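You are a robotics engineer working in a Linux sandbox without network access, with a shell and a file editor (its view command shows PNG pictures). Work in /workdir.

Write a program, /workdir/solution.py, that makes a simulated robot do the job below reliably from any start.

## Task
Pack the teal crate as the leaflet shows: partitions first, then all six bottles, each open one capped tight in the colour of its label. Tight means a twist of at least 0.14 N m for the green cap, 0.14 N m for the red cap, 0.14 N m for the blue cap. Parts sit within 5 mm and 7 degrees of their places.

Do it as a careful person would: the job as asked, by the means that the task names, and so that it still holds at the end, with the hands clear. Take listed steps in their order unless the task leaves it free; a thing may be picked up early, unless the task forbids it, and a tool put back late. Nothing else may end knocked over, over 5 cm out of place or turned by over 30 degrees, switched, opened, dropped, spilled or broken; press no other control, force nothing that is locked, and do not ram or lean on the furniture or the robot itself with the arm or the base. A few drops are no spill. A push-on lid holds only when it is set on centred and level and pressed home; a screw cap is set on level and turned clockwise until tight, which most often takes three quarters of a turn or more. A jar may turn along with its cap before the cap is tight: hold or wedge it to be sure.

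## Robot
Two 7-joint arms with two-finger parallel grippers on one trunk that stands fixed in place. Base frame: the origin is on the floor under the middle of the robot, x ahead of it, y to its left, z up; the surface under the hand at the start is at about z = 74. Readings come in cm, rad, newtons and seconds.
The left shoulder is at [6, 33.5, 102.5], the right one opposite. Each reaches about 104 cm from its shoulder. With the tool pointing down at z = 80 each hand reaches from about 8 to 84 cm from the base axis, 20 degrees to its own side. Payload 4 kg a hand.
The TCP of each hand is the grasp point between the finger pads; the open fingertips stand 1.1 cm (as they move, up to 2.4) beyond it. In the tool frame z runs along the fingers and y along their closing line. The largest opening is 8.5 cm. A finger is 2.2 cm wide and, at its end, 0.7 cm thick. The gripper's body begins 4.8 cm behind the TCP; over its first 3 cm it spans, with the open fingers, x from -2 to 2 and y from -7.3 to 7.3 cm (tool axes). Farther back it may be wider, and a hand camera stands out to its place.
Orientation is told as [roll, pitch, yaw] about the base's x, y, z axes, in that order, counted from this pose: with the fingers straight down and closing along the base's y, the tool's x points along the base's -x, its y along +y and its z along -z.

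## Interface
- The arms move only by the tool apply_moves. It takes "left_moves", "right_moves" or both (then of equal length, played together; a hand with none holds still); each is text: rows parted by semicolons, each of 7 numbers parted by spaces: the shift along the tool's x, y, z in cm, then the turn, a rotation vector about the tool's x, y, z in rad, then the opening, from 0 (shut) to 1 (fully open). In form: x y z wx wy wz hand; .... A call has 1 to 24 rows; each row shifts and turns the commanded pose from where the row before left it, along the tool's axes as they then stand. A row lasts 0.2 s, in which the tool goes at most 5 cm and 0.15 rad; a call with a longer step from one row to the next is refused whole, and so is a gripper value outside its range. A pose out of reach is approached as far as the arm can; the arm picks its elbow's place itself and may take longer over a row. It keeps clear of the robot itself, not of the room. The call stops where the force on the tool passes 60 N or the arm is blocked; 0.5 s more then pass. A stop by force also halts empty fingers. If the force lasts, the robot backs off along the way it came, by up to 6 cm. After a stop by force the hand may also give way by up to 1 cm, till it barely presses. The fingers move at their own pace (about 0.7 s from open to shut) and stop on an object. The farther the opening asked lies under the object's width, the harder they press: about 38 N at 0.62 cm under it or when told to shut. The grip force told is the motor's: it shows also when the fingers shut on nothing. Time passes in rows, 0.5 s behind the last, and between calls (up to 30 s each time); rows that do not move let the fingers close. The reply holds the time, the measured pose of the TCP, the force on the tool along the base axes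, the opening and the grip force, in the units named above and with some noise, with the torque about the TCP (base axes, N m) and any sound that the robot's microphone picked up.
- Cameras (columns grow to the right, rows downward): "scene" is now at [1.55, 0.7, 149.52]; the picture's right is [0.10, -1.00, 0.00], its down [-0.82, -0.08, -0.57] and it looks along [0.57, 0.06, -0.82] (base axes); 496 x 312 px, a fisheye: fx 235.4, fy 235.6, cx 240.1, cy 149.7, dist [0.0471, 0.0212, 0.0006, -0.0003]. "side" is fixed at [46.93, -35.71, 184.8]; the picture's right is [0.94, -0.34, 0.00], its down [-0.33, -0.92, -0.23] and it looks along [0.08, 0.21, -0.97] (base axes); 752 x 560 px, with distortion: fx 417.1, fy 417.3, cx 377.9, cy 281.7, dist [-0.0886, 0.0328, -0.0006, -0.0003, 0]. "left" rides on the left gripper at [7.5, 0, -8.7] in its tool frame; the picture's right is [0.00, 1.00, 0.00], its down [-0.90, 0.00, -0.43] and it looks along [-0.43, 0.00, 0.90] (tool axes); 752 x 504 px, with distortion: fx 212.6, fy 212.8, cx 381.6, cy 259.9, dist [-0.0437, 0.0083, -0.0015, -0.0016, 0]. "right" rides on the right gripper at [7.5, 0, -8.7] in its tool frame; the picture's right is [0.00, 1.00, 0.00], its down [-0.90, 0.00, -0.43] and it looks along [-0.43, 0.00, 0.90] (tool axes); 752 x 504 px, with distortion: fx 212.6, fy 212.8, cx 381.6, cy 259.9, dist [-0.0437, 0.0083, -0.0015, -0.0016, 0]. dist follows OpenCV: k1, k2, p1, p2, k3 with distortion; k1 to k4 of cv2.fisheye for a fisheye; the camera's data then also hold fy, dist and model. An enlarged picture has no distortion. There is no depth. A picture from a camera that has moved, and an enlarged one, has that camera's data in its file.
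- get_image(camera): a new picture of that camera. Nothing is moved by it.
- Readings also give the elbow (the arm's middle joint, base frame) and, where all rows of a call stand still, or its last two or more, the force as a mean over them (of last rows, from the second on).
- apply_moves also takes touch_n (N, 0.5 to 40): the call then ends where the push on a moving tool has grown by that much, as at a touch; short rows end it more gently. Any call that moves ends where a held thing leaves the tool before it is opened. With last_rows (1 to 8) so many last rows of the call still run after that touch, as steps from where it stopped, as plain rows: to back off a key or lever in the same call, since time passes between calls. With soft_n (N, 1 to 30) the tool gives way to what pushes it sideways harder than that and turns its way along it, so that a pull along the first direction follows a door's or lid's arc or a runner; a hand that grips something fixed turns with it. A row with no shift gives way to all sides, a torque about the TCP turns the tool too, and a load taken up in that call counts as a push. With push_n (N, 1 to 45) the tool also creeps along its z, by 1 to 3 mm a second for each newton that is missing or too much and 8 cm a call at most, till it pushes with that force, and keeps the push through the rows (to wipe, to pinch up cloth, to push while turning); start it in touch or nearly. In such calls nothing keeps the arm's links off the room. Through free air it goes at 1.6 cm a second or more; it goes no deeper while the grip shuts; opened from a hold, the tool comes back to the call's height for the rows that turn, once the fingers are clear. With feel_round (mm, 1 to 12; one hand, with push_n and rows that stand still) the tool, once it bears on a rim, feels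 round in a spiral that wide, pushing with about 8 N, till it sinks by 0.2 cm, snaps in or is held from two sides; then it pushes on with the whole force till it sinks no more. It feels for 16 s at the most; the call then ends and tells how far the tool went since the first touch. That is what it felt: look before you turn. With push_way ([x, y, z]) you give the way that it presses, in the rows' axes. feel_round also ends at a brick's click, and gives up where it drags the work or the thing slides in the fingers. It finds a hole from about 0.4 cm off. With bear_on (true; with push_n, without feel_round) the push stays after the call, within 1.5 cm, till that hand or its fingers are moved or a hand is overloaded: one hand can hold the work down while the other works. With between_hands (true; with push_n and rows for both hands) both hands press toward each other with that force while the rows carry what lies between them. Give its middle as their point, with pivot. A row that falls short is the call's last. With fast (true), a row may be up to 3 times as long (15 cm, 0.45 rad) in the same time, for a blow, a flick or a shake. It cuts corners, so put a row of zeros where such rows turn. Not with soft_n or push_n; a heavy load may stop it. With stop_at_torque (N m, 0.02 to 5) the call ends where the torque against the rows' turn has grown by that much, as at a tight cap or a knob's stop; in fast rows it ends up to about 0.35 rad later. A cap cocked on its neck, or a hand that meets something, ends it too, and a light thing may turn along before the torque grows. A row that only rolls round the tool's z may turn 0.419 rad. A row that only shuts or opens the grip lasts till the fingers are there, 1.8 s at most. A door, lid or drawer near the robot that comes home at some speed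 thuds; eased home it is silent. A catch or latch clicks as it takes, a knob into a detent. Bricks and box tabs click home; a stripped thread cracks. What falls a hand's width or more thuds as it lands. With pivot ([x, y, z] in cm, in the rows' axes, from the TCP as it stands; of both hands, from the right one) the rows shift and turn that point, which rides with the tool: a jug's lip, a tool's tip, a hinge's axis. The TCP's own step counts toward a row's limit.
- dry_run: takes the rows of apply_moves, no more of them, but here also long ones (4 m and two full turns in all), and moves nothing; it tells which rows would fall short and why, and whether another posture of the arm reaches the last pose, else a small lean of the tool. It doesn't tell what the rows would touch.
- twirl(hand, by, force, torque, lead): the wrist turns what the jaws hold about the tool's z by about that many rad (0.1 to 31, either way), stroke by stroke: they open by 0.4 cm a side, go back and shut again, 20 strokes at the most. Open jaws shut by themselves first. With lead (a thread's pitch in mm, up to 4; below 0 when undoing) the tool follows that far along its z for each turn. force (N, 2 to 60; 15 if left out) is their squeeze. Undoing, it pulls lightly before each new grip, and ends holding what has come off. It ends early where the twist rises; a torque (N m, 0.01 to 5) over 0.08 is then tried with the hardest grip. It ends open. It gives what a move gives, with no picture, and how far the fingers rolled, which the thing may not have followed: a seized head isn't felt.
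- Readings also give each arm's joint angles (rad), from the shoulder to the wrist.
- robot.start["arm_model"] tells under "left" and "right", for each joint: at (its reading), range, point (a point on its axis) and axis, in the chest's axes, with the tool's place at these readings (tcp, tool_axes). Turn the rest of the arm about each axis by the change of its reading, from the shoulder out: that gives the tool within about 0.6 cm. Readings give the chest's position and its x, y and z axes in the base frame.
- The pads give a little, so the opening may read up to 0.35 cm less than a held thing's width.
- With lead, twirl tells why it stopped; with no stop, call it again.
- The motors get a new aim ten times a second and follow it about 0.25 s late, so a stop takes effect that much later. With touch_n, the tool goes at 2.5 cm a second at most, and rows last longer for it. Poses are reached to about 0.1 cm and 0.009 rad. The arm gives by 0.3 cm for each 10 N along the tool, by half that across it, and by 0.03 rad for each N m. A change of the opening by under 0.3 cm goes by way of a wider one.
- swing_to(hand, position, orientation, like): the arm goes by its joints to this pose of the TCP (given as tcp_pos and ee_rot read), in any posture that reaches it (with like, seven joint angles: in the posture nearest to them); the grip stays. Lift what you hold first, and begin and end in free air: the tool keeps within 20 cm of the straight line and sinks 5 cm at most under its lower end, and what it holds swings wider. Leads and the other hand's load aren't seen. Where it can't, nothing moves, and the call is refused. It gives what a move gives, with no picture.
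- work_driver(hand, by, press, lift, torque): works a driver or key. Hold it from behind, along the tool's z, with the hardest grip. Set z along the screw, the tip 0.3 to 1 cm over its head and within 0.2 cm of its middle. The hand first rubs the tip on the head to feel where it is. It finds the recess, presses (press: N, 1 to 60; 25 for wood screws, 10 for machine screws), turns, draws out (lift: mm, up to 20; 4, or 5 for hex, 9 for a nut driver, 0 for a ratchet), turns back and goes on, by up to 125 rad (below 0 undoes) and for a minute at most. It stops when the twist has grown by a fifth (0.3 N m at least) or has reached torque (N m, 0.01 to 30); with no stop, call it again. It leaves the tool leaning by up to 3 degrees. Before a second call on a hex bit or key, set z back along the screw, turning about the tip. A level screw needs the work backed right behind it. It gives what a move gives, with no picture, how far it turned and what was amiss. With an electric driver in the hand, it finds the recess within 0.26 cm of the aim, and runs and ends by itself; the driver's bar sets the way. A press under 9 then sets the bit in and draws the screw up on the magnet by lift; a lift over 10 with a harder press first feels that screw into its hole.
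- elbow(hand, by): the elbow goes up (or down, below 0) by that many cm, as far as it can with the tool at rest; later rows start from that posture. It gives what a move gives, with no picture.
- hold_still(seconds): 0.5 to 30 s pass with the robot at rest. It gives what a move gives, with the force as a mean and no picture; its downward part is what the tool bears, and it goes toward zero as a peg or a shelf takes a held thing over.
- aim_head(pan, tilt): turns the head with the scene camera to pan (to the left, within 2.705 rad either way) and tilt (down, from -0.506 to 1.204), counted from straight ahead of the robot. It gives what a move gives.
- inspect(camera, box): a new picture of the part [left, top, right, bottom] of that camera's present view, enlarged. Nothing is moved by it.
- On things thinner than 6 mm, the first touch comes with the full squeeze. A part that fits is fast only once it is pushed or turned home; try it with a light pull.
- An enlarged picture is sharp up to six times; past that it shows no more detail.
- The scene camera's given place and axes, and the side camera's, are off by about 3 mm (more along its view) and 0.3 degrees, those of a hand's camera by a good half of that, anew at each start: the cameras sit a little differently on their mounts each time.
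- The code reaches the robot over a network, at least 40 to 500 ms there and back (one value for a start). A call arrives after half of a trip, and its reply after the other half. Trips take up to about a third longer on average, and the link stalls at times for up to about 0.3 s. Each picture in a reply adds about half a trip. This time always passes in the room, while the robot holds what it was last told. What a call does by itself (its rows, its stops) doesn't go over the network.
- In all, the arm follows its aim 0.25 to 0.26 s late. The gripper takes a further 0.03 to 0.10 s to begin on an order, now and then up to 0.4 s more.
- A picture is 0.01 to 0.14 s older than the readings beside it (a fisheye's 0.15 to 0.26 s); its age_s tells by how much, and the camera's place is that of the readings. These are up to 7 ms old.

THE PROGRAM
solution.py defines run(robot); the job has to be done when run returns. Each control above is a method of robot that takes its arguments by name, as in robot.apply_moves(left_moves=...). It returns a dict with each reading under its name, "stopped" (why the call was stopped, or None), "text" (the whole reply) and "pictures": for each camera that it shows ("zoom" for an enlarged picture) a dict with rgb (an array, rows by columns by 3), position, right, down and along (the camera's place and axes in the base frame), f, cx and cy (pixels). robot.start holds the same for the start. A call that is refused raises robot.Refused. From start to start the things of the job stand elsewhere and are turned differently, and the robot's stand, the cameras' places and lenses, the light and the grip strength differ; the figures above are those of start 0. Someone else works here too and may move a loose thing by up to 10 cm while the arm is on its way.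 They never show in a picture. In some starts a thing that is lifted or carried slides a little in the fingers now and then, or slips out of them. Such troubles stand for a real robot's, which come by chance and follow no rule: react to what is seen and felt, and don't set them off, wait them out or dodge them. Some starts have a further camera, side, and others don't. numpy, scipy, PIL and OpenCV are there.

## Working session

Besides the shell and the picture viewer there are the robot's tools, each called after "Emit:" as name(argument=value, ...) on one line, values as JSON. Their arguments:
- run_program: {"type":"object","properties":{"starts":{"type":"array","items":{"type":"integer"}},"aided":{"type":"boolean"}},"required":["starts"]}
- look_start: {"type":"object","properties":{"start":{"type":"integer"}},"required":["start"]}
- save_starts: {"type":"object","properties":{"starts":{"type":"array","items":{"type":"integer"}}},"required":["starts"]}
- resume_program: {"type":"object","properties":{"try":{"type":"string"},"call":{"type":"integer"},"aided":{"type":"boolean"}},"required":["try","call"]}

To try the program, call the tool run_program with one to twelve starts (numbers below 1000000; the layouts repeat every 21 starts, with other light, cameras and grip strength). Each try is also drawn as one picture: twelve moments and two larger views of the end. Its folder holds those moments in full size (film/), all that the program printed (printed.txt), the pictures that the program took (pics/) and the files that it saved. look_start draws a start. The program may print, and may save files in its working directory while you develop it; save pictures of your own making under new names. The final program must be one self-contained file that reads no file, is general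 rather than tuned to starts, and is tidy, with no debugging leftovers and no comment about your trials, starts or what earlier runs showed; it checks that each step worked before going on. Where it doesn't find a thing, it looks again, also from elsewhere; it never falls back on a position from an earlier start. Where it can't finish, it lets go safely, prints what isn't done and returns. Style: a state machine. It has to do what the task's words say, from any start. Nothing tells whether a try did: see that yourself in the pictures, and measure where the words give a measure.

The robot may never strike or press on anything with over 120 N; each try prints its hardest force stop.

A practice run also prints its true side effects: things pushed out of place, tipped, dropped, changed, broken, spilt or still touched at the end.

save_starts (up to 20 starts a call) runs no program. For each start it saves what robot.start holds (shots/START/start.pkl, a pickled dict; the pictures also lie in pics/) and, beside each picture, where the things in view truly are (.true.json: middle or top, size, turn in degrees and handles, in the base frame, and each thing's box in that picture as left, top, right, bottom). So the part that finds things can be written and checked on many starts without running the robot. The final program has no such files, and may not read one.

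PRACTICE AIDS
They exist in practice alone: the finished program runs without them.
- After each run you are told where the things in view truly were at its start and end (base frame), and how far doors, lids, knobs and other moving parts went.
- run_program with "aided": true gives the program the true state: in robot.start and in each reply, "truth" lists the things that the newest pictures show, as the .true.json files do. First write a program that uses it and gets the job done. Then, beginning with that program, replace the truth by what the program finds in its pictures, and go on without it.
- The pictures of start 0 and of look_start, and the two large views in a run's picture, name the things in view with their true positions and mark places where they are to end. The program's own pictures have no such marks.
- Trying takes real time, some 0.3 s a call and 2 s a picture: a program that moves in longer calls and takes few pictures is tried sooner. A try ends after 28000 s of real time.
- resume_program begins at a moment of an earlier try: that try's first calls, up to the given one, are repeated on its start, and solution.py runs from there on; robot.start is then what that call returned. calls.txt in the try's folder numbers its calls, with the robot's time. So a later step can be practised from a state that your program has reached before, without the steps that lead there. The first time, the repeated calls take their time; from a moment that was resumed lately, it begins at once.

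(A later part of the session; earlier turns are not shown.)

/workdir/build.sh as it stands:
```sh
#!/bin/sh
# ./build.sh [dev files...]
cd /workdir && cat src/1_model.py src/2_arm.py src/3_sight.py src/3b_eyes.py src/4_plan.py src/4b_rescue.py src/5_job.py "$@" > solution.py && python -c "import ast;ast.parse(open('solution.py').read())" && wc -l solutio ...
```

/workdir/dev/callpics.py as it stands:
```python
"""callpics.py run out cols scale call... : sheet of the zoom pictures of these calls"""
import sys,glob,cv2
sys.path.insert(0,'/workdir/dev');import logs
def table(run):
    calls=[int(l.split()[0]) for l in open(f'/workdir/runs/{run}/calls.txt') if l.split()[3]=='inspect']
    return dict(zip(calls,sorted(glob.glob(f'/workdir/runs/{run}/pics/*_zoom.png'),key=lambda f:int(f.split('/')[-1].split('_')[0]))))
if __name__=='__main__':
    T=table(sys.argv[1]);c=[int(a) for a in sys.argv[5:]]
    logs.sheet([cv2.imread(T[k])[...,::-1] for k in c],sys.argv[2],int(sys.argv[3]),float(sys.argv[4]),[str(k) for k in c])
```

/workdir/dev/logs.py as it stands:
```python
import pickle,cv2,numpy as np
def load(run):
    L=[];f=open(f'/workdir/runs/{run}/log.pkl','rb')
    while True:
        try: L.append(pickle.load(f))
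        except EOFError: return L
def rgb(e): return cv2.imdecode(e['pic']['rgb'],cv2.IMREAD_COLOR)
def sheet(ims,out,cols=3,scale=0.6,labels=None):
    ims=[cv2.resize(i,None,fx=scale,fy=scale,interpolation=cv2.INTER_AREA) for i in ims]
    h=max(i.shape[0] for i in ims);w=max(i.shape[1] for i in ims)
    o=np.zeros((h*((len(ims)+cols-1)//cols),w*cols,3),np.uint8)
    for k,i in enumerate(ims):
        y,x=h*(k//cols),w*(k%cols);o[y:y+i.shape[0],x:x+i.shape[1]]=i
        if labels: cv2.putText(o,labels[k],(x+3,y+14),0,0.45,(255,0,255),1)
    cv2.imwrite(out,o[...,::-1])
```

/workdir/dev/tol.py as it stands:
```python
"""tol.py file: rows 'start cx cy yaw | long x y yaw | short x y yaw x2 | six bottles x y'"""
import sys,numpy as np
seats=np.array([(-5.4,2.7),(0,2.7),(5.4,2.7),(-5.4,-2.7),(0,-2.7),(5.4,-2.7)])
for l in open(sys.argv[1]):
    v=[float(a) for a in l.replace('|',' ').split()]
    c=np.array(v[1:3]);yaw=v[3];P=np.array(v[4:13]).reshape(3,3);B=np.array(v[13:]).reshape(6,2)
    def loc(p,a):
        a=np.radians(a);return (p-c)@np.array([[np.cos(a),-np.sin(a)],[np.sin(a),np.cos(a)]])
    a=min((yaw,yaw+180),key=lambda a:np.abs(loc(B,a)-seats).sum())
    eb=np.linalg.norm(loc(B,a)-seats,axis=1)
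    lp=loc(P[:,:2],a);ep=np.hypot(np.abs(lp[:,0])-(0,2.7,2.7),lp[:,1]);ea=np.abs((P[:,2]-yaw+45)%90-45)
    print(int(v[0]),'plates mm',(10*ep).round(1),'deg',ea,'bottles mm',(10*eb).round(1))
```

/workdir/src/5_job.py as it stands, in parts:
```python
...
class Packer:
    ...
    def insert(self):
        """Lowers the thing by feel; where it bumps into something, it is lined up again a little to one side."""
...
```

```bash
cd /workdir && python dev/callpics.py 037_start11 tmp/s11.png 4 0.45 446 455 457 461 462 473 474 486 525 548 577 578 2>&1 | tail -3; ls -la tmp/s11.png*; grep -n "def sheet" -A12 dev/logs.py
```

```text
-rw-r--r-- 1 agent agent 1263336 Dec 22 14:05 tmp/s11.png
8:def sheet(ims,out,cols=3,scale=0.6,labels=None):
9-    ims=[cv2.resize(i,None,fx=scale,fy=scale,interpolation=cv2.INTER_AREA) for i in ims]
10-    h=max(i.shape[0] for i in ims);w=max(i.shape[1] for i in ims)
11-    o=np.zeros((h*((len(ims)+cols-1)//cols),w*cols,3),np.uint8)
12-    for k,i in enumerate(ims):
13-        y,x=h*(k//cols),w*(k%cols);o[y:y+i.shape[0],x:x+i.shape[1]]=i
14-        if labels: cv2.putText(o,labels[k],(x+3,y+14),0,0.45,(255,0,255),1)
15-    cv2.imwrite(out,o[...,::-1])
```

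View /workdir/tmp/s11.png

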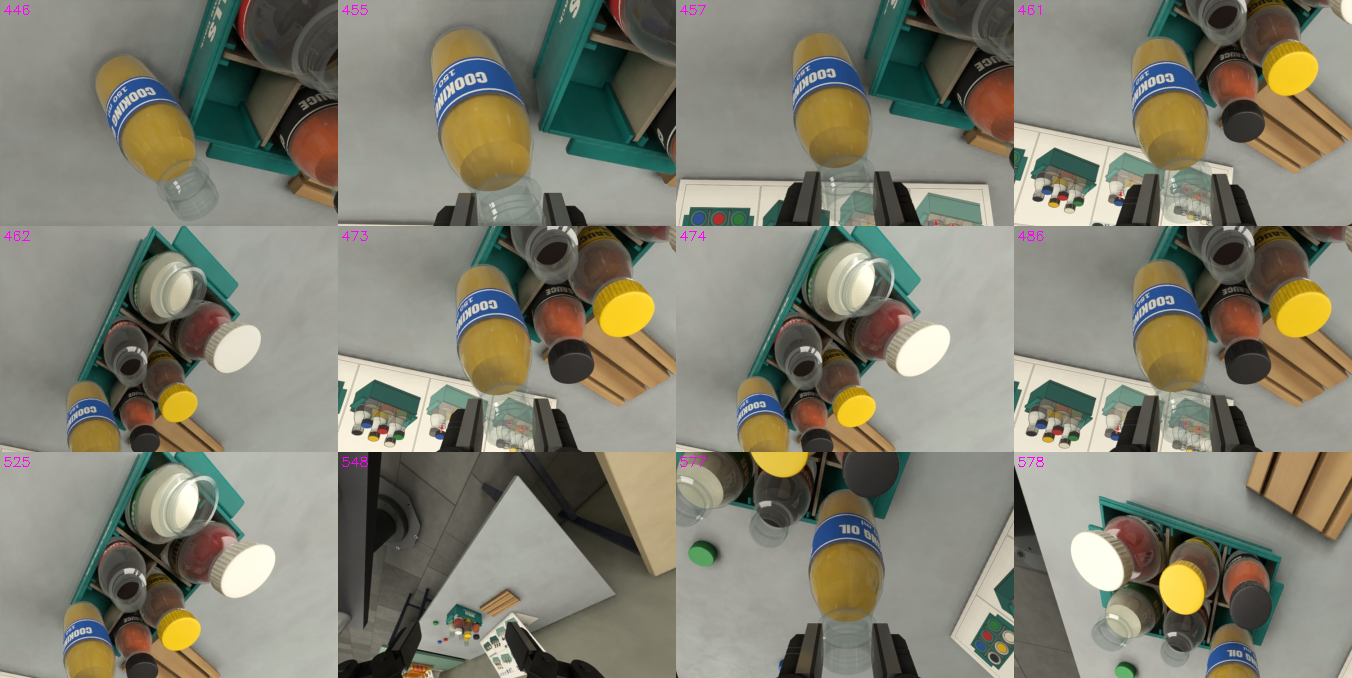

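```bash
cd /workdir && ./build.sh && diff solution.py tmp/final_037.py; cp -r src src_v14; md5sum solution.py; ls runs | grep -E "start3(1[5-9]|2[0-9]|3[0-5])$"
```

```text
2360 solution.py
963c963
< WORKSPACE = (38, 104), (-64, 58)
---
> WORKSPACE = (38, 94), (-64, 58)
72d23a8e448654a50490fb1db8747dda  solution.py
```

Emit:
run_program(starts=[326,327,328,329,330,331,332,333,334,335], aided=false)

```text
start 326: the program ran to its end; ended at 1531 s after 1020 calls; force stops 0; side effects: none; picture: runs/040_start326/film.png
truly, at the start (base frame, cm): refill crate middle [65.1, 6.8, 77.4], turned 0.0 degrees; long partition middle [78.9, 23.9, 77.6], turned -97.0 degrees; short partition middle [71.6, 26.8, 77.6], turned -97.0 degrees; short partition middle [74.9, 22.4, 77.6], turned -97.0 degrees; ketchup bottle middle [63.1, 41.5, 81.2], turned -2.0 degrees; fish sauce bottle middle [67.5, -6.1, 81.2], turned -69.0 degrees; chilli sauce bottle middle [63.1, 31.0, 81.2], turned 90.0 degrees; vinegar bottle middle [79.6, -6.7, 81.0], turned -107.0 degrees; soy sauce bottle middle [69.7, -19.3, 81.0], turned -65.0 degrees; cooking oil bottle middle [76.7, -42.0, 81.0], turned -28.0 degrees; green cap middle [54.8, -10.0, 74.8], turned -101.0 degrees; red cap middle [70.8, -28.0, 74.8], turned -120.0 degrees; blue cap middle [68.7, -34.5, 74.8], turned -45.0 degrees
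truly, at the end (base frame, cm): refill crate middle [65.1, 6.7, 77.4], turned 0.0 degrees; long partition middle [65.1, 6.8, 77.5], turned 180.0 degrees; short partition middle [62.4, 6.8, 77.5], turned -90.0 degrees; short partition middle [67.8, 6.8, 77.5], turned -90.0 degrees; ketchup bottle middle [59.7, 9.3, 81.7], turned 0.0 degrees; fish sauce bottle middle [65.4, 9.5, 81.7], turned -69.0 degrees; chilli sauce bottle middle [70.4, 9.4, 81.7], turned 95.0 degrees; vinegar bottle middle [60.0, 3.9, 81.5], turned 31.0 degrees; soy sauce bottle middle [65.2, 4.0, 81.5], turned 60.0 degrees; cooking oil bottle middle [70.4, 3.8, 81.5], turned 95.0 degrees; green cap middle [60.0, 3.9, 88.0], turned -143.0 degrees; red cap middle [65.2, 4.0, 88.0], turned -176.0 degrees; blue cap middle [70.4, 3.8, 88.0], turned -94.0 degrees
Trouble with the long partition: it slipped out of the fingers
Trouble with the chilli sauce bottle: the left hand did not get through: stopped in row 6 (left hand): the held thing left the tool; the commanded pose is now the measured one
Trouble with the blue cap: it slipped out of the fingers
Trouble with the blue cap: the blue cap is not where it was
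The crate is packed and the caps are tight.

start 327: the program ran to its end; ended at 2481 s after 1321 calls; force stops 0; side effects: none; picture: runs/040_start327/film.png
truly, at the start (base frame, cm): refill crate middle [64.9, -1.8, 77.4], turned 169.0 degrees; long partition middle [73.3, 19.0, 77.6], turned -69.0 degrees; short partition middle [65.5, 18.2, 77.6], turned -69.0 degrees; short partition middle [70.5, 15.8, 77.6], turned -69.0 degrees; ketchup bottle middle [53.0, 31.0, 81.2], turned -38.0 degrees; fish sauce bottle middle [55.3, -23.0, 81.2], turned -23.0 degrees; chilli sauce bottle middle [53.6, 17.0, 81.2], turned 82.0 degrees; vinegar bottle middle [73.7, -41.4, 81.0], turned 53.0 degrees; soy sauce bottle middle [77.5, -57.5, 81.0], turned 118.0 degrees; cooking oil bottle middle [70.0, -15.1, 81.0], turned 177.0 degrees; green cap middle [71.5, -23.7, 74.8], turned 151.0 degrees; red cap middle [70.4, -34.9, 74.8], turned 0.0 degrees; blue cap middle [79.6, -34.3, 74.8], turned 135.0 degrees; partition holder middle [69.8, 17.7, 75.0], turned -69.0 degrees
truly, at the end (base frame, cm): refill crate middle [64.5, -1.9, 77.4], turned 169.0 degrees; long partition middle [64.5, -1.9, 77.5], turned -11.0 degrees; short partition middle [67.2, -2.5, 77.5], turned -101.0 degrees; short partition middle [61.9, -1.4, 77.5], turned -101.0 degrees; ketchup bottle middle [59.6, 2.0, 81.7], turned -39.0 degrees; fish sauce bottle middle [65.0, 0.8, 81.7], turned -23.0 degrees; chilli sauce bottle middle [70.1, -0.4, 81.7], turned 82.0 degrees; vinegar bottle middle [58.6, -3.5, 81.5], turned -179.0 degrees; soy sauce bottle middle [64.0, -4.6, 81.5], turned -60.0 degrees; cooking oil bottle middle [69.3, -5.8, 81.5], turned -58.0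 degrees; green cap middle [58.6, -3.5, 88.0], turned 114.0 degrees; red cap middle [64.0, -4.6, 88.0], turned -58.0 degrees; blue cap middle [69.3, -5.8, 88.0], turned -122.0 degrees
Trouble with the fish sauce bottle: the right hand did not get through: stopped in row 7 (right hand): the held thing left the tool; the commanded pose is now the measured one
Trouble with the blue cap: the right hand did not get through: stopped in row 9 (right hand): the held thing left the tool; the commanded pose is now the measured one
Trouble with the blue cap: the right hand did not get through: stopped in row 13 (right hand): the held thing left the tool; the commanded pose is now the measured one
Trouble with the blue cap: the fingers of the right hand shut to 1.68 cm
The crate is packed and the caps are tight.

start 328: the program ran to its end; ended at 1339 s after 940 calls; force stops 0; side effects: none; picture: runs/040_start328/film.png
truly, at the start (base frame, cm): refill crate middle [68.2, -6.6, 77.4], turned -165.0 degrees; long partition middle [77.0, 14.7, 77.6], turned -79.0 degrees; short partition middle [69.1, 15.2, 77.6], turned -79.0 degrees; short partition middle [73.6, 12.0, 77.6], turned -79.0 degrees; ketchup bottle middle [59.4, 18.0, 81.2], turned -122.0 degrees; fish sauce bottle middle [53.0, 28.4, 81.2], turned 153.0 degrees; chilli sauce bottle middle [50.9, 9.4, 81.2], turned -81.0 degrees; vinegar bottle middle [53.1, -22.0, 81.0], turned -145.0 degrees; soy sauce bottle middle [64.4, -43.7, 81.0], turned 128.0 degrees; cooking oil bottle middle [74.3, -21.6, 81.0], turned -113.0 degrees; green cap middle [64.0, -28.6, 74.8], turned 63.0 degrees; red cap middle [70.4, -56.2, 74.8], turned 170.0 degrees; blue cap middle [70.9, -31.6,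 74.8], turned 103.0 degrees; partition holder middle [73.2, 14.0, 75.0], turned -79.0 degrees
truly, at the end (base frame, cm): refill crate middle [68.1, -6.3, 77.4], turned -165.0 degrees; long partition middle [68.2, -6.4, 77.5], turned 15.0 degrees; short partition middle [65.6, -7.1, 77.5], turned -75.0 degrees; short partition middle [70.8, -5.7, 77.5], turned -75.0 degrees; ketchup bottle middle [74.0, -7.5, 81.7], turned -122.0 degrees; fish sauce bottle middle [68.8, -8.8, 81.7], turned 138.0 degrees; chilli sauce bottle middle [63.7, -10.2, 81.7], turned -82.0 degrees; vinegar bottle middle [72.9, -2.5, 81.5], turned -23.0 degrees; soy sauce bottle middle [67.6, -3.7, 81.5], turned -93.0 degrees; cooking oil bottle middle [62.2, -5.0, 81.5], turned 24.0 degrees; green cap middle [72.9, -2.5, 88.0], turned 20.0 degrees; red cap middle [67.6, -3.7, 88.0], turned 159.0 degrees; blue cap middle [62.2, -5.0, 88.0], turned 90.0 degrees
The crate is packed and the caps are tight.

start 329: the program ran to its end; ended at 1462 s after 1013 calls; force stops 0; side effects: none; picture: runs/040_start329/film.png
truly, at the start (base frame, cm): refill crate middle [66.1, -12.7, 77.4], turned 24.0 degrees; long partition middle [77.5, 7.7, 77.6], turned -102.0 degrees; short partition middle [70.4, 11.2, 77.6], turned -102.0 degrees; short partition middle [73.3, 6.6, 77.6], turned -102.0 degrees; ketchup bottle middle [51.0, 6.5, 81.2], turned 17.0 degrees; fish sauce bottle middle [70.4, 27.5, 81.2], turned -131.0 degrees; chilli sauce bottle middle [53.5, 19.1, 81.2], turned 67.0 degrees; vinegar bottle middle [80.6, -51.1, 81.0], turned -135.0 degrees; soy sauce bottle middle [67.2, -29.8, 81.0], turned 55.0 degrees; cooking oil bottle middle [72.7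, -56.7, 81.0], turned -159.0 degrees; green cap middle [61.4, -40.7, 74.8], turned 34.0 degrees; red cap middle [49.0, -21.7, 74.8], turned -27.0 degrees; blue cap middle [48.8, -40.4, 74.8], turned 6.0 degrees; partition holder middle [73.7, 8.5, 75.0], turned -102.0 degrees
truly, at the end (base frame, cm): refill crate middle [66.1, -13.0, 77.4], turned 24.0 degrees; long partition middle [66.2, -13.0, 77.5], turned -156.0 degrees; short partition middle [68.6, -11.9, 77.5], turned -65.0 degrees; short partition middle [63.8, -14.2, 77.5], turned -66.0 degrees; ketchup bottle middle [72.3, -13.3, 81.7], turned 16.0 degrees; fish sauce bottle middle [67.5, -15.4, 81.7], turned -146.0 degrees; chilli sauce bottle middle [62.3, -17.7, 81.7], turned 67.0 degrees; vinegar bottle middle [70.0, -8.2, 81.5], turned 55.0 degrees; soy sauce bottle middle [65.0, -10.8, 81.5], turned -179.0 degrees; cooking oil bottle middle [60.0, -12.9, 81.5], turned -10.0 degrees; green cap middle [70.0, -8.2, 88.0], turned -4.0 degrees; red cap middle [65.0, -10.8, 88.0], turned -87.0 degrees; blue cap middle [60.0, -12.9, 88.0], turned -18.0 degrees
The crate is packed and the caps are tight.

start 330: the program ran to its end; ended at 1413 s after 902 calls; force stops 0; side effects: none; picture: runs/040_start330/film.png
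truly, at the start (base frame, cm): refill crate middle [68.7, 3.4, 77.4], turned -84.0 degrees; long partition middle [72.7, 26.1, 77.6], turned -87.0 degrees; short partition middle [65.0, 27.7, 77.6], turned -87.0 degrees; short partition middle [69.0, 23.9, 77.6], turned -87.0 degrees; ketchup bottle middle [48.2, 24.2, 81.2], turned 10.0 degrees; fish sauce bottle middle [53.3, 1.3, 81.2], turned 33.0 degrees; chilli sauce bottle middle [63.1, 44.7, 81.2], turned 147.0 degrees; vinegar bottle middle [47.9, -14.5, 81.0], turned 59.0 degrees; soy sauce bottle middle [66.4, -16.7, 81.0], turned 99.0 degrees; cooking oil bottle middle [52.7, -25.0, 81.0], turned 174.0 degrees; green cap middle [93.5, -20.3, 74.8], turned 151.0 degrees; red cap middle [76.1, -28.8, 74.8], turned -88.0 degrees; blue cap middle [54.2, -38.5, 74.8], turned -9.0 degrees; partition holder middle [68.9, 25.9, 75.0], turned -87.0 degrees
truly, at the end (base frame, cm): refill crate middle [68.8, 3.3, 77.4], turned -84.0 degrees; long partition middle [68.8, 3.3, 77.5], turned -84.0 degrees; short partition middle [68.5, 6.0, 77.5], turned -174.0 degrees; short partition middle [69.1, 0.6, 77.5], turned 6.0 degrees; ketchup bottle middle [70.8, 9.0, 81.7], turned 10.0 degrees; fish sauce bottle middle [71.5, 3.8, 81.7], turned 33.0 degrees; chilli sauce bottle middle [72.2, -1.9, 81.7], turned 148.0 degrees; vinegar bottle middle [65.6, 8.3, 81.5], turned -178.0 degrees; soy sauce bottle middle [66.1, 2.7, 81.5], turned -141.0 degrees; cooking oil bottle middle [66.8, -2.5, 81.5], turned -62.0 degrees; green cap middle [65.6, 8.3, 88.0], turned 154.0 degrees; red cap middle [66.1, 2.7, 88.0], turned -133.0 degrees; blue cap middle [66.8, -2.5, 88.0], turned -65.0 degrees
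The crate is packed and the caps are tight.

start 331: the program ran to its end; ended at 1654 s after 1003 calls; force stops 0; side effects: none; picture: runs/040_start331/film.png
truly, at the start (base frame, cm): refill crate middle [61.1, -8.2, 77.4], turned 173.0 degrees; long partition middle [78.3, 24.1, 77.6], turned -89.0 degrees; short partition middle [70.7, 25.9, 77.6], turned -89.0 degrees; short partition middle [74.6, 22.0, 77.6], turned -89.0 degrees; ketchup bottle middle [61.5, 29.5, 81.2], turned -108.0 degrees; fish sauce bottle middle [62.1, 10.0, 81.2], turned 72.0 degrees; chilli sauce bottle middle [51.2, 28.7, 81.2], turned -93.0 degrees; vinegar bottle middle [59.3, -37.2, 81.0], turned -103.0 degrees; soy sauce bottle middle [78.2, -35.4, 81.0], turned 45.0 degrees; cooking oil bottle middle [61.0, -20.8, 81.0], turned 22.0 degrees; green cap middle [70.0, -22.7, 74.8], turned -130.0 degrees; red cap middle [75.5, -8.8, 74.8], turned -78.0 degrees; blue cap middle [83.2, -22.5, 74.8], turned 57.0 degrees; partition holder middle [74.5, 24.0, 75.0], turned -89.0 degrees
truly, at the end (base frame, cm): refill crate middle [61.4, -8.3, 77.4], turned 173.0 degrees; long partition middle [61.4, -8.4, 77.5], turned 173.0 degrees; short partition middle [64.1, -8.7, 77.5], turned -97.0 degrees; short partition middle [58.8, -8.0, 77.5], turned -97.0 degrees; ketchup bottle middle [66.6, -11.9, 81.7], turned -107.0 degrees; fish sauce bottle middle [61.1, -11.0, 81.7], turned 72.0 degrees; chilli sauce bottle middle [55.6, -10.2, 81.7], turned -101.0 degrees; vinegar bottle middle [67.3, -6.2, 81.5], turned 29.0 degrees; soy sauce bottle middle [61.8, -5.6, 81.5], turned 164.0 degrees; cooking oil bottle middle [56.7, -5.0, 81.5], turned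 143.0 degrees; green cap middle [67.3, -6.2, 88.0], turned 177.0 degrees; red cap middle [61.8, -5.6, 88.0], turned -60.0 degrees; blue cap middle [56.7, -5.0, 88.0], turned 104.0 degrees
Trouble with the vinegar bottle: it slipped out of the fingers
Trouble with the soy sauce bottle: the right hand did not get through: stopped in row 8 (right hand): the held thing left the tool; the commanded pose is now the measured one
Trouble with the red cap: the right hand did not get through: stopped in row 22 (right hand): the held thing left the tool; the commanded pose is now the measured one
The crate is packed and the caps are tight.

start 332: the program ran to its end; ended at 1248 s after 840 calls; force stops 0; side effects: none; picture: runs/040_start332/film.png
truly, at the start (base frame, cm): refill crate middle [66.4, -1.6, 77.4], turned 77.0 degrees; long partition middle [67.1, 27.4, 77.6], turned -77.0 degrees; short partition middle [59.3, 27.7, 77.6], turned -77.0 degrees; short partition middle [63.9, 24.6, 77.6], turned -77.0 degrees; ketchup bottle middle [49.7, 30.5, 81.2], turned -88.0 degrees; fish sauce bottle middle [53.9, 7.4, 81.2], turned 179.0 degrees; chilli sauce bottle middle [48.6, 20.0, 81.2], turned -117.0 degrees; vinegar bottle middle [61.4, -23.7, 81.0], turned -74.0 degrees; soy sauce bottle middle [50.0, -25.9, 81.0], turned -97.0 degrees; cooking oil bottle middle [59.1, -45.0, 81.0], turned -162.0 degrees; green cap middle [68.5, -23.7, 74.8], turned -168.0 degrees; red cap middle [47.1, -0.4, 74.8], turned -180.0 degrees; blue cap middle [74.7, -19.5, 74.8], turned 86.0 degrees; partition holder middle [63.4, 26.6, 75.0], turned -77.0 degrees
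truly, at the end (base frame, cm): refill crate middle [66.4, -1.6, 77.4], turned 78.0 degrees; long partition middle [66.4, -1.6, 77.5], turned -102.0 degrees; short partition middle [66.9, 1.1, 77.5], turned 168.0 degrees; short partition middle [65.9, -4.2, 77.5], turned -12.0 degrees; ketchup bottle middle [69.9, 3.2, 81.7], turned -88.0 degrees; fish sauce bottle middle [69.0, -2.2, 81.7], turned 177.0 degrees; chilli sauce bottle middle [67.9, -7.5, 81.7], turned -117.0 degrees; vinegar bottle middle [64.7, 4.5, 81.5], turned 46.0 degrees; soy sauce bottle middle [63.8, -1.0, 81.5], turned 30.0 degrees; cooking oil bottle middle [62.9, -6.4, 81.5], turned -39.0 degrees; green cap middle [64.7, 4.5, 88.0], turned 162.0 degrees; red cap middle [63.8, -1.0, 88.0], turned 127.0 degrees; blue cap middle [62.9, -6.4, 88.0], turned 29.0 degrees
Trouble with the blue cap: the fingers of the right hand shut to 0.0 cm
The crate is packed and the caps are tight.

start 333: the program ran to its end; ended at 1235 s after 869 calls; force stops 0; side effects: none; picture: runs/040_start333/film.png
truly, at the start (base frame, cm): refill crate middle [66.4, -13.1, 77.4], turned 27.0 degrees; long partition middle [65.7, 16.8, 77.6], turned -70.0 degrees; short partition middle [57.9, 16.0, 77.6], turned -70.0 degrees; short partition middle [62.8, 13.6, 77.6], turned -70.0 degrees; ketchup bottle middle [47.7, 31.0, 81.2], turned 36.0 degrees; fish sauce bottle middle [49.0, 6.3, 81.2], turned -53.0 degrees; chilli sauce bottle middle [66.9, 35.1, 81.2], turned 140.0 degrees; vinegar bottle middle [47.9, -8.9, 81.0], turned -82.0 degrees; soy sauce bottle middle [54.0, -36.1, 81.0], turned 78.0 degrees; cooking oil bottle middle [62.2, -28.5, 81.0], turned -118.0 degrees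; green cap middle [47.6, -26.2, 74.8], turned 161.0 degrees; red cap middle [82.7, -32.1, 74.8], turned 87.0 degrees; blue cap middle [88.8, -44.5, 74.8], turned -25.0 degrees; partition holder middle [62.1, 15.4, 75.0], turned -70.0 degrees
truly, at the end (base frame, cm): refill crate middle [66.2, -13.0, 77.4], turned 26.0 degrees; long partition middle [66.2, -13.0, 77.5], turned 26.0 degrees; short partition middle [63.8, -14.2, 77.5], turned -64.0 degrees; short partition middle [68.7, -11.8, 77.5], turned -64.0 degrees; ketchup bottle middle [72.2, -13.1, 81.7], turned 36.0 degrees; fish sauce bottle middle [67.5, -15.3, 81.7], turned -53.0 degrees; chilli sauce bottle middle [62.5, -17.8, 81.7], turned 110.0 degrees; vinegar bottle middle [69.8, -8.3, 81.5], turned 30.0 degrees; soy sauce bottle middle [65.0, -10.3, 81.5], turned -161.0 degrees; cooking oil bottle middle [60.1, -12.9, 81.5], turned 3.0 degrees; green cap middle [69.8, -8.3, 88.0], turned 109.0 degrees; red cap middle [65.0, -10.3, 88.0], turned 58.0 degrees; blue cap middle [60.1, -12.9, 88.0], turned 36.0 degrees
The crate is packed and the caps are tight.

start 334: the program ran to its end; ended at 1433 s after 848 calls; force stops 0; side effects: none; picture: runs/040_start334/film.png
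truly, at the start (base frame, cm): refill crate middle [62.1, -4.5, 77.4], turned -2.0 degrees; long partition middle [61.3, 17.9, 77.6], turned -95.0 degrees; short partition middle [53.9, 20.5, 77.6], turned -95.0 degrees; short partition middle [57.3, 16.2, 77.6], turned -95.0 degrees; ketchup bottle middle [46.1, 18.9, 81.2], turned 35.0 degrees; fish sauce bottle middle [47.9, -13.2, 81.2], turned -89.0 degrees; chilli sauce bottle middle [42.2, 28.5, 81.2], turned -37.0 degrees; vinegar bottle middle [46.0, -26.3, 81.0], turned -41.0 degrees; soy sauce bottle middle [45.3, -35.1, 81.0], turned 121.0 degrees; cooking oil bottle middle [79.0, -44.5, 81.0], turned -84.0 degrees; green cap middle [67.9, -38.7, 74.8], turned 31.0 degrees; red cap middle [48.1, -50.9, 74.8], turned 52.0 degrees; blue cap middle [54.7, -27.5, 74.8], turned 85.0 degrees; partition holder middle [57.5, 18.2, 75.0], turned -95.0 degrees
truly, at the end (base frame, cm): refill crate middle [62.1, -4.5, 77.4], turned -2.0 degrees; long partition middle [62.1, -4.6, 77.5], turned 178.0 degrees; short partition middle [64.8, -4.7, 77.5], turned -92.0 degrees; short partition middle [59.4, -4.5, 77.5], turned -91.0 degrees; ketchup bottle middle [67.2, -7.3, 81.7], turned 34.0 degrees; fish sauce bottle middle [62.2, -7.2, 81.7], turned -89.0 degrees; chilli sauce bottle middle [56.5, -7.0, 81.7], turned -37.0 degrees; vinegar bottle middle [67.5, -2.0, 81.5], turned 82.0 degrees; soy sauce bottle middle [62.0, -1.8, 81.5], turned -107.0 degrees; cooking oil bottle middle [56.7, -1.6, 81.5], turned 90.0 degrees; green cap middle [67.5, -2.0, 88.0], turned -27.0 degrees; red cap middle [62.0, -1.8, 88.0], turned 3.0 degrees; blue cap middle [56.7, -1.6, 88.0], turned 34.0 degrees
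Trouble with the second short partition: the right hand did not get through: stopped in row 8 (right hand): the held thing left the tool; the commanded pose is now the measured one
The crate is packed and the caps are tight.

start 335: the program ran to its end; ended at 1262 s after 854 calls; force stops 0; side effects: none; picture: runs/040_start335/film.png
truly, at the start (base frame, cm): refill crate middle [57.0, -8.3, 77.4], turned 115.0 degrees; long partition middle [72.1, 22.4, 77.6], turned -89.0 degrees; short partition middle [64.5, 24.3, 77.6], turned -89.0 degrees; short partition middle [68.4, 20.3, 77.6], turned -89.0 degrees; ketchup bottle middle [70.4, 42.7, 81.2], turned -142.0 degrees; fish sauce bottle middle [55.3, 21.6, 81.2], turned 113.0 degrees; chilli sauce bottle middle [46.1, 20.2, 81.2], turned -173.0 degrees; vinegar bottle middle [79.7, -17.0, 81.0], turned 30.0 degrees; soy sauce bottle middle [54.1, -27.1, 81.0], turned -74.0 degrees; cooking oil bottle middle [63.6, -25.2, 81.0], turned 109.0 degrees; green cap middle [62.6, -32.3, 74.8], turned -37.0 degrees; red cap middle [56.4, -46.5, 74.8], turned -24.0 degrees; blue cap middle [52.6, 10.4, 74.8], turned -6.0 degrees; partition holder middle [68.3, 22.3, 75.0], turned -89.0 degrees
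truly, at the end (base frame, cm): refill crate middle [56.8, -8.2, 77.4], turned 115.0 degrees; long partition middle [56.9, -8.2, 77.5], turned -65.0 degrees; short partition middle [55.6, -5.8, 77.5], turned -155.0 degrees; short partition middle [58.0, -10.7, 77.5], turned -155.0 degrees; ketchup bottle middle [56.7, -2.2, 81.7], turned -143.0 degrees; fish sauce bottle middle [59.3, -7.0, 81.7], turned 116.0 degrees; chilli sauce bottle middle [61.6, -11.9, 81.7], turned -173.0 degrees; vinegar bottle middle [52.3, -4.4, 81.5], turned 177.0 degrees; soy sauce bottle middle [54.4, -9.4, 81.5], turned 63.0 degrees; cooking oil bottle middle [56.7, -14.3, 81.5], turned -124.0 degrees; green cap middle [52.3, -4.4, 88.0], turned -71.0 degrees; red cap middle [54.4, -9.4, 88.0], turned -32.0 degrees; blue cap middle [56.7, -14.3, 88.0], turned -44.0 degrees
The crate is packed and the caps are tight.
```

```bash
cd /workdir && cat > tmp/t40.txt <<'E'
326 65.1 6.7 0 | 65.1 6.8 180 62.4 6.8 -90 67.8 6.8 -90 | 59.7 9.3 65.4 9.5 70.4 9.4 60.0 3.9 65.2 4.0 70.4 3.8
327 64.5 -1.9 169 | 64.5 -1.9 -11 67.2 -2.5 -101 61.9 -1.4 -101 | 59.6 2.0 65.0 0.8 70.1 -0.4 58.6 -3.5 64.0 -4.6 69.3 -5.8
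328 68.1 -6.3 -165 | 68.2 -6.4 15 65.6 -7.1 -75 70.8 -5.7 -75 | 74.0 -7.5 68.8 -8.8 63.7 -10.2 72.9 -2.5 67.6 -3.7 62.2 -5.0
329 66.1 -13.0 24 | 66.2 -13.0 -156 68.6 -11.9 -65 63.8 -14.2 -66 | 72.3 -13.3 67.5 -15.4 62.3 -17.7 70.0 -8.2 65.0 -10.8 60.0 -12.9
330 68.8 3.3 -84 | 68.8 3.3 -84 68.5 6.0 -174 69.1 0.6 6 | 70.8 9.0 71.5 3.8 72.2 -1.9 65.6 8.3 66.1 2.7 66.8 -2.5
331 61.4 -8.3 173 | 61.4 -8.4 173 64.1 -8.7 -97 58.8 -8.0 -97 | 66.6 -11.9 61.1 -11.0 55.6 -10.2 67.3 -6.2 61.8 -5.6 56.7 -5.0
332 66.4 -1.6 78 | 66.4 -1.6 -102 66.9 1.1 168 65.9 -4.2 -12 | 69.9 3.2 69.0 -2.2 67.9 -7.5 64.7 4.5 63.8 -1.0 62.9 -6.4
333 66.2 -13.0 26 | 66.2 -13.0 26 63.8 -14.2 -64 68.7 -11.8 -64 | 72.2 -13.1 67.5 -15.3 62.5 -17.8 69.8 -8.3 65.0 -10.3 60.1 -12.9
334 62.1 -4.5 -2 | 62.1 -4.6 178 64.8 -4.7 -92 59.4 -4.5 -91 | 67.2 -7.3 62.2 -7.2 56.5 -7.0 67.5 -2.0 62.0 -1.8 56.7 -1.6
335 56.8 -8.2 115 | 56.9 -8.2 -65 55.6 -5.8 -155 58.0 -10.7 -155 | 56.7 -2.2 59.3 -7.0 61.6 -11.9 52.3 -4.4 54.4 -9.4 56.7 -14.3
E
python dev/tol.py tmp/t40.txt; python - <<'E'
import sys,glob,cv2;sys.path.insert(0,'dev');import logs
ims=[];lab=[]
for s in range(326,336):
    f=sorted(glob.glob(f'runs/040_start{s}/pics/*_zoom.png'),key=lambda f:int(f.split('/')[-1].split('_')[0]))
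    ims.append(cv2.imread(f[-10])[...,::-1]);lab.append(str(s))
logs.sheet(ims,'tmp/end40.png',4,0.45,lab)
E
```

```text
326 plates mm [1. 1. 1.] deg [0. 0. 0.] bottles mm [1.  3.2 1.  3.2 1.  2.2]
327 plates mm [0.  1.  0.5] deg [0. 0. 0.] bottles mm [2.5 0.5 2.5 0.9 0.5 2.2]
328 plates mm [1.4 1.5 1.4] deg [0. 0. 0.] bottles mm [0.2 1.1 1.6 3.5 2.  0.9]
329 plates mm [1.  0.3 2. ] deg [0. 1. 0.] bottles mm [1.7 3.1 0.5 1.5 2.7 1.8]
330 plates mm [0.  0.2 0.2] deg [0. 0. 0.] bottles mm [1.3 2.2 1.9 1.  3.2 1.9]
331 plates mm [1.  0.7 0.8] deg [0. 0. 0.] bottles mm [3.1 0.4 1.6 2.3 0.7 3.3]
332 plates mm [0.  0.9 0.7] deg [0. 0. 0.] bottles mm [2.8 0.6 0.6 3.1 0.6 2.8]
333 plates mm [0.  0.3 0.8] deg [0. 0. 0.] bottles mm [0.5 1.7 0.3 1.2 2.7 0.7]
334 plates mm [1.  1.1 0.9] deg [0. 0. 1.] bottles mm [2.2 1.9 1.1 0.9 1.9 1. ]
335 plates mm [1.  0.8 0.8] deg [0. 0. 0.] bottles mm [2.7 0.8 0.9 2.3 0.8 0.9]
```

View /workdir/tmp/end40.png

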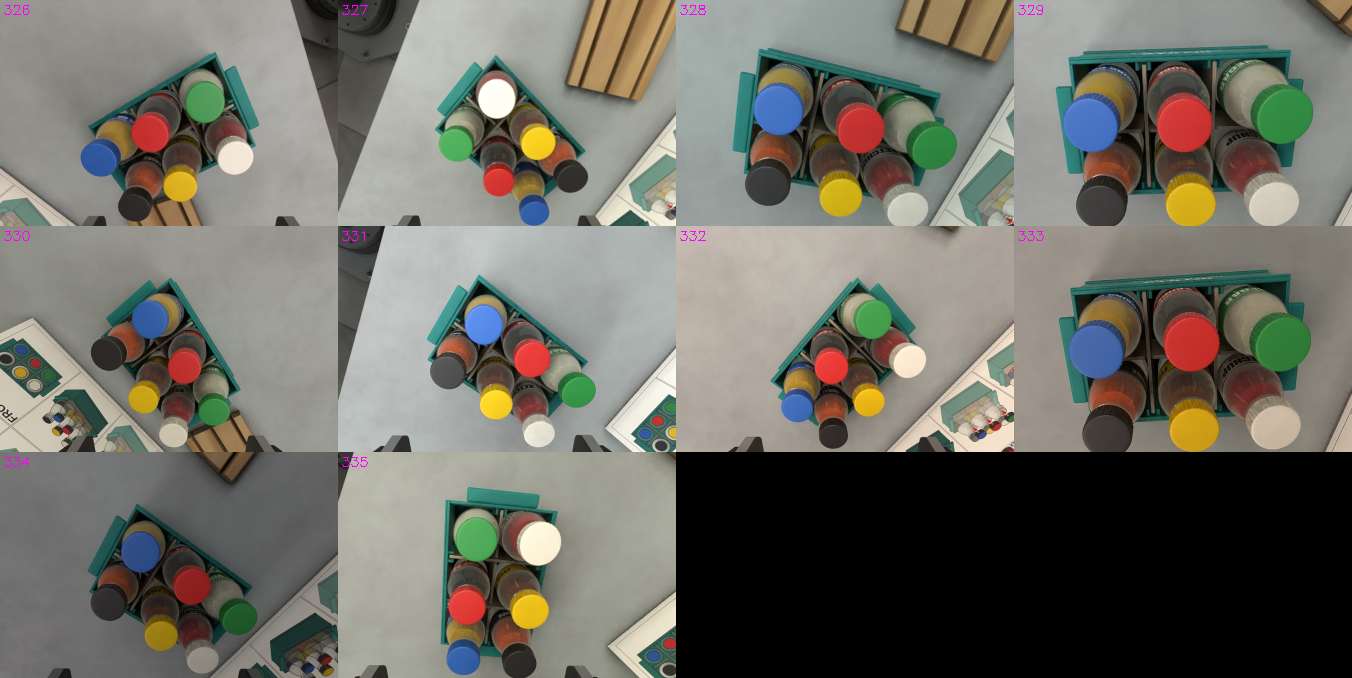

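View /workdir/runs/040_start327/film.png

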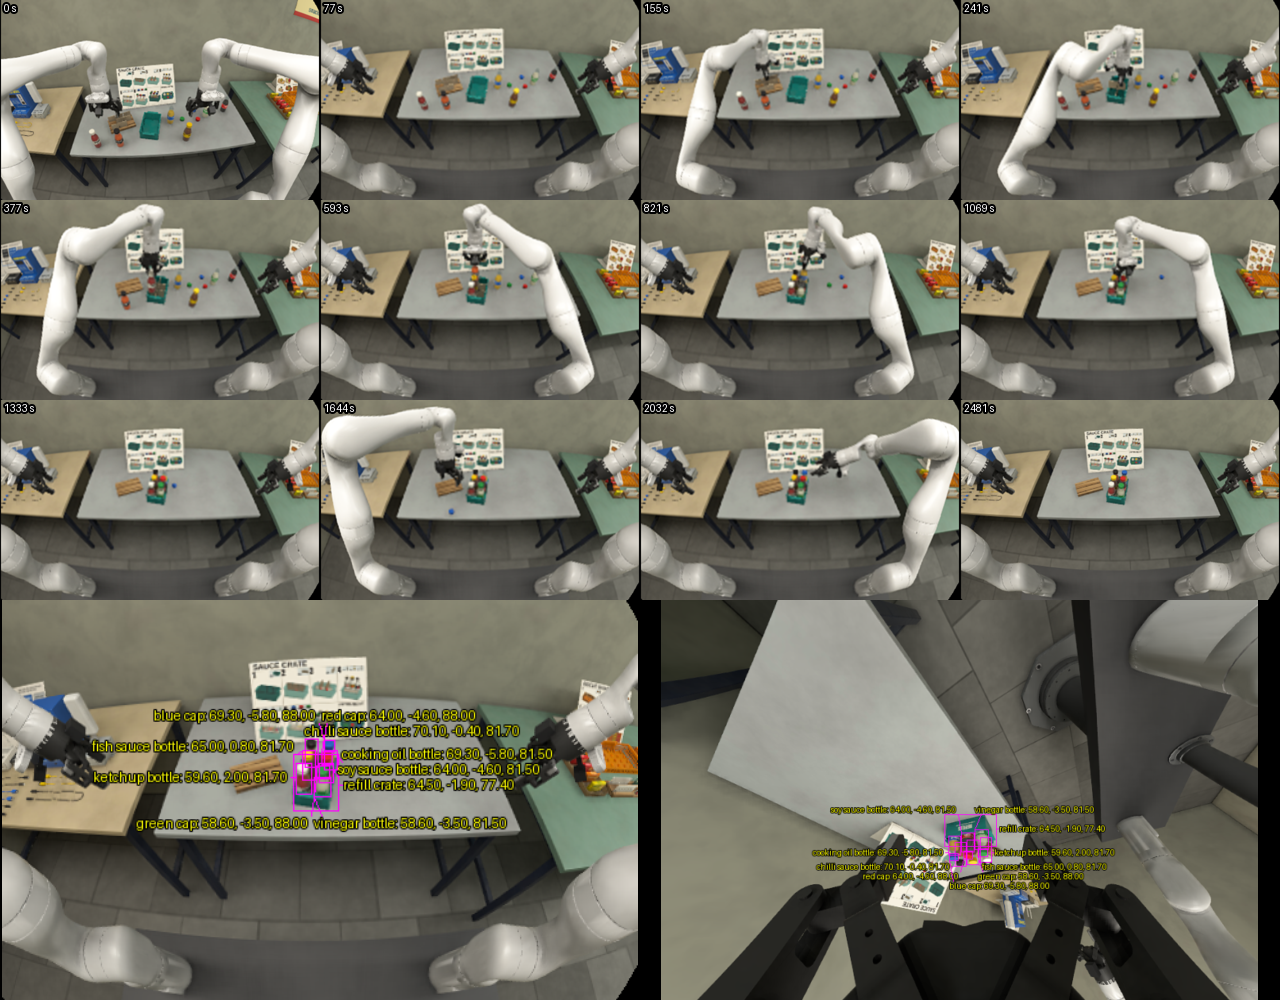

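```bash
cd /workdir && cmp solution.py runs/040_start335/solution.py && echo "same file as tested"; grep -n -i "truth\|open(\|pickle\|DEV\b\|SystemExit\|debug\|trial" solution.py; grep -n "^import\|^from\|print(" solution.py
```

```text
same file as tested
7:import contextlib
8:import itertools
9:from dataclasses import dataclass, replace
11:import cv2
12:import numpy as np
13:from scipy import ndimage
14:from scipy.sparse.csgraph import dijkstra
15:from scipy.spatial.transform import Rotation
1757:                print(f"Trouble with the {self.thing.name}: {trouble}")
2352:            print(f"The hands could not be parked: {trouble}")
2356:        print("Not done: " + "; ".join(undone) if undone else "The crate is packed and the caps are tight.")
```

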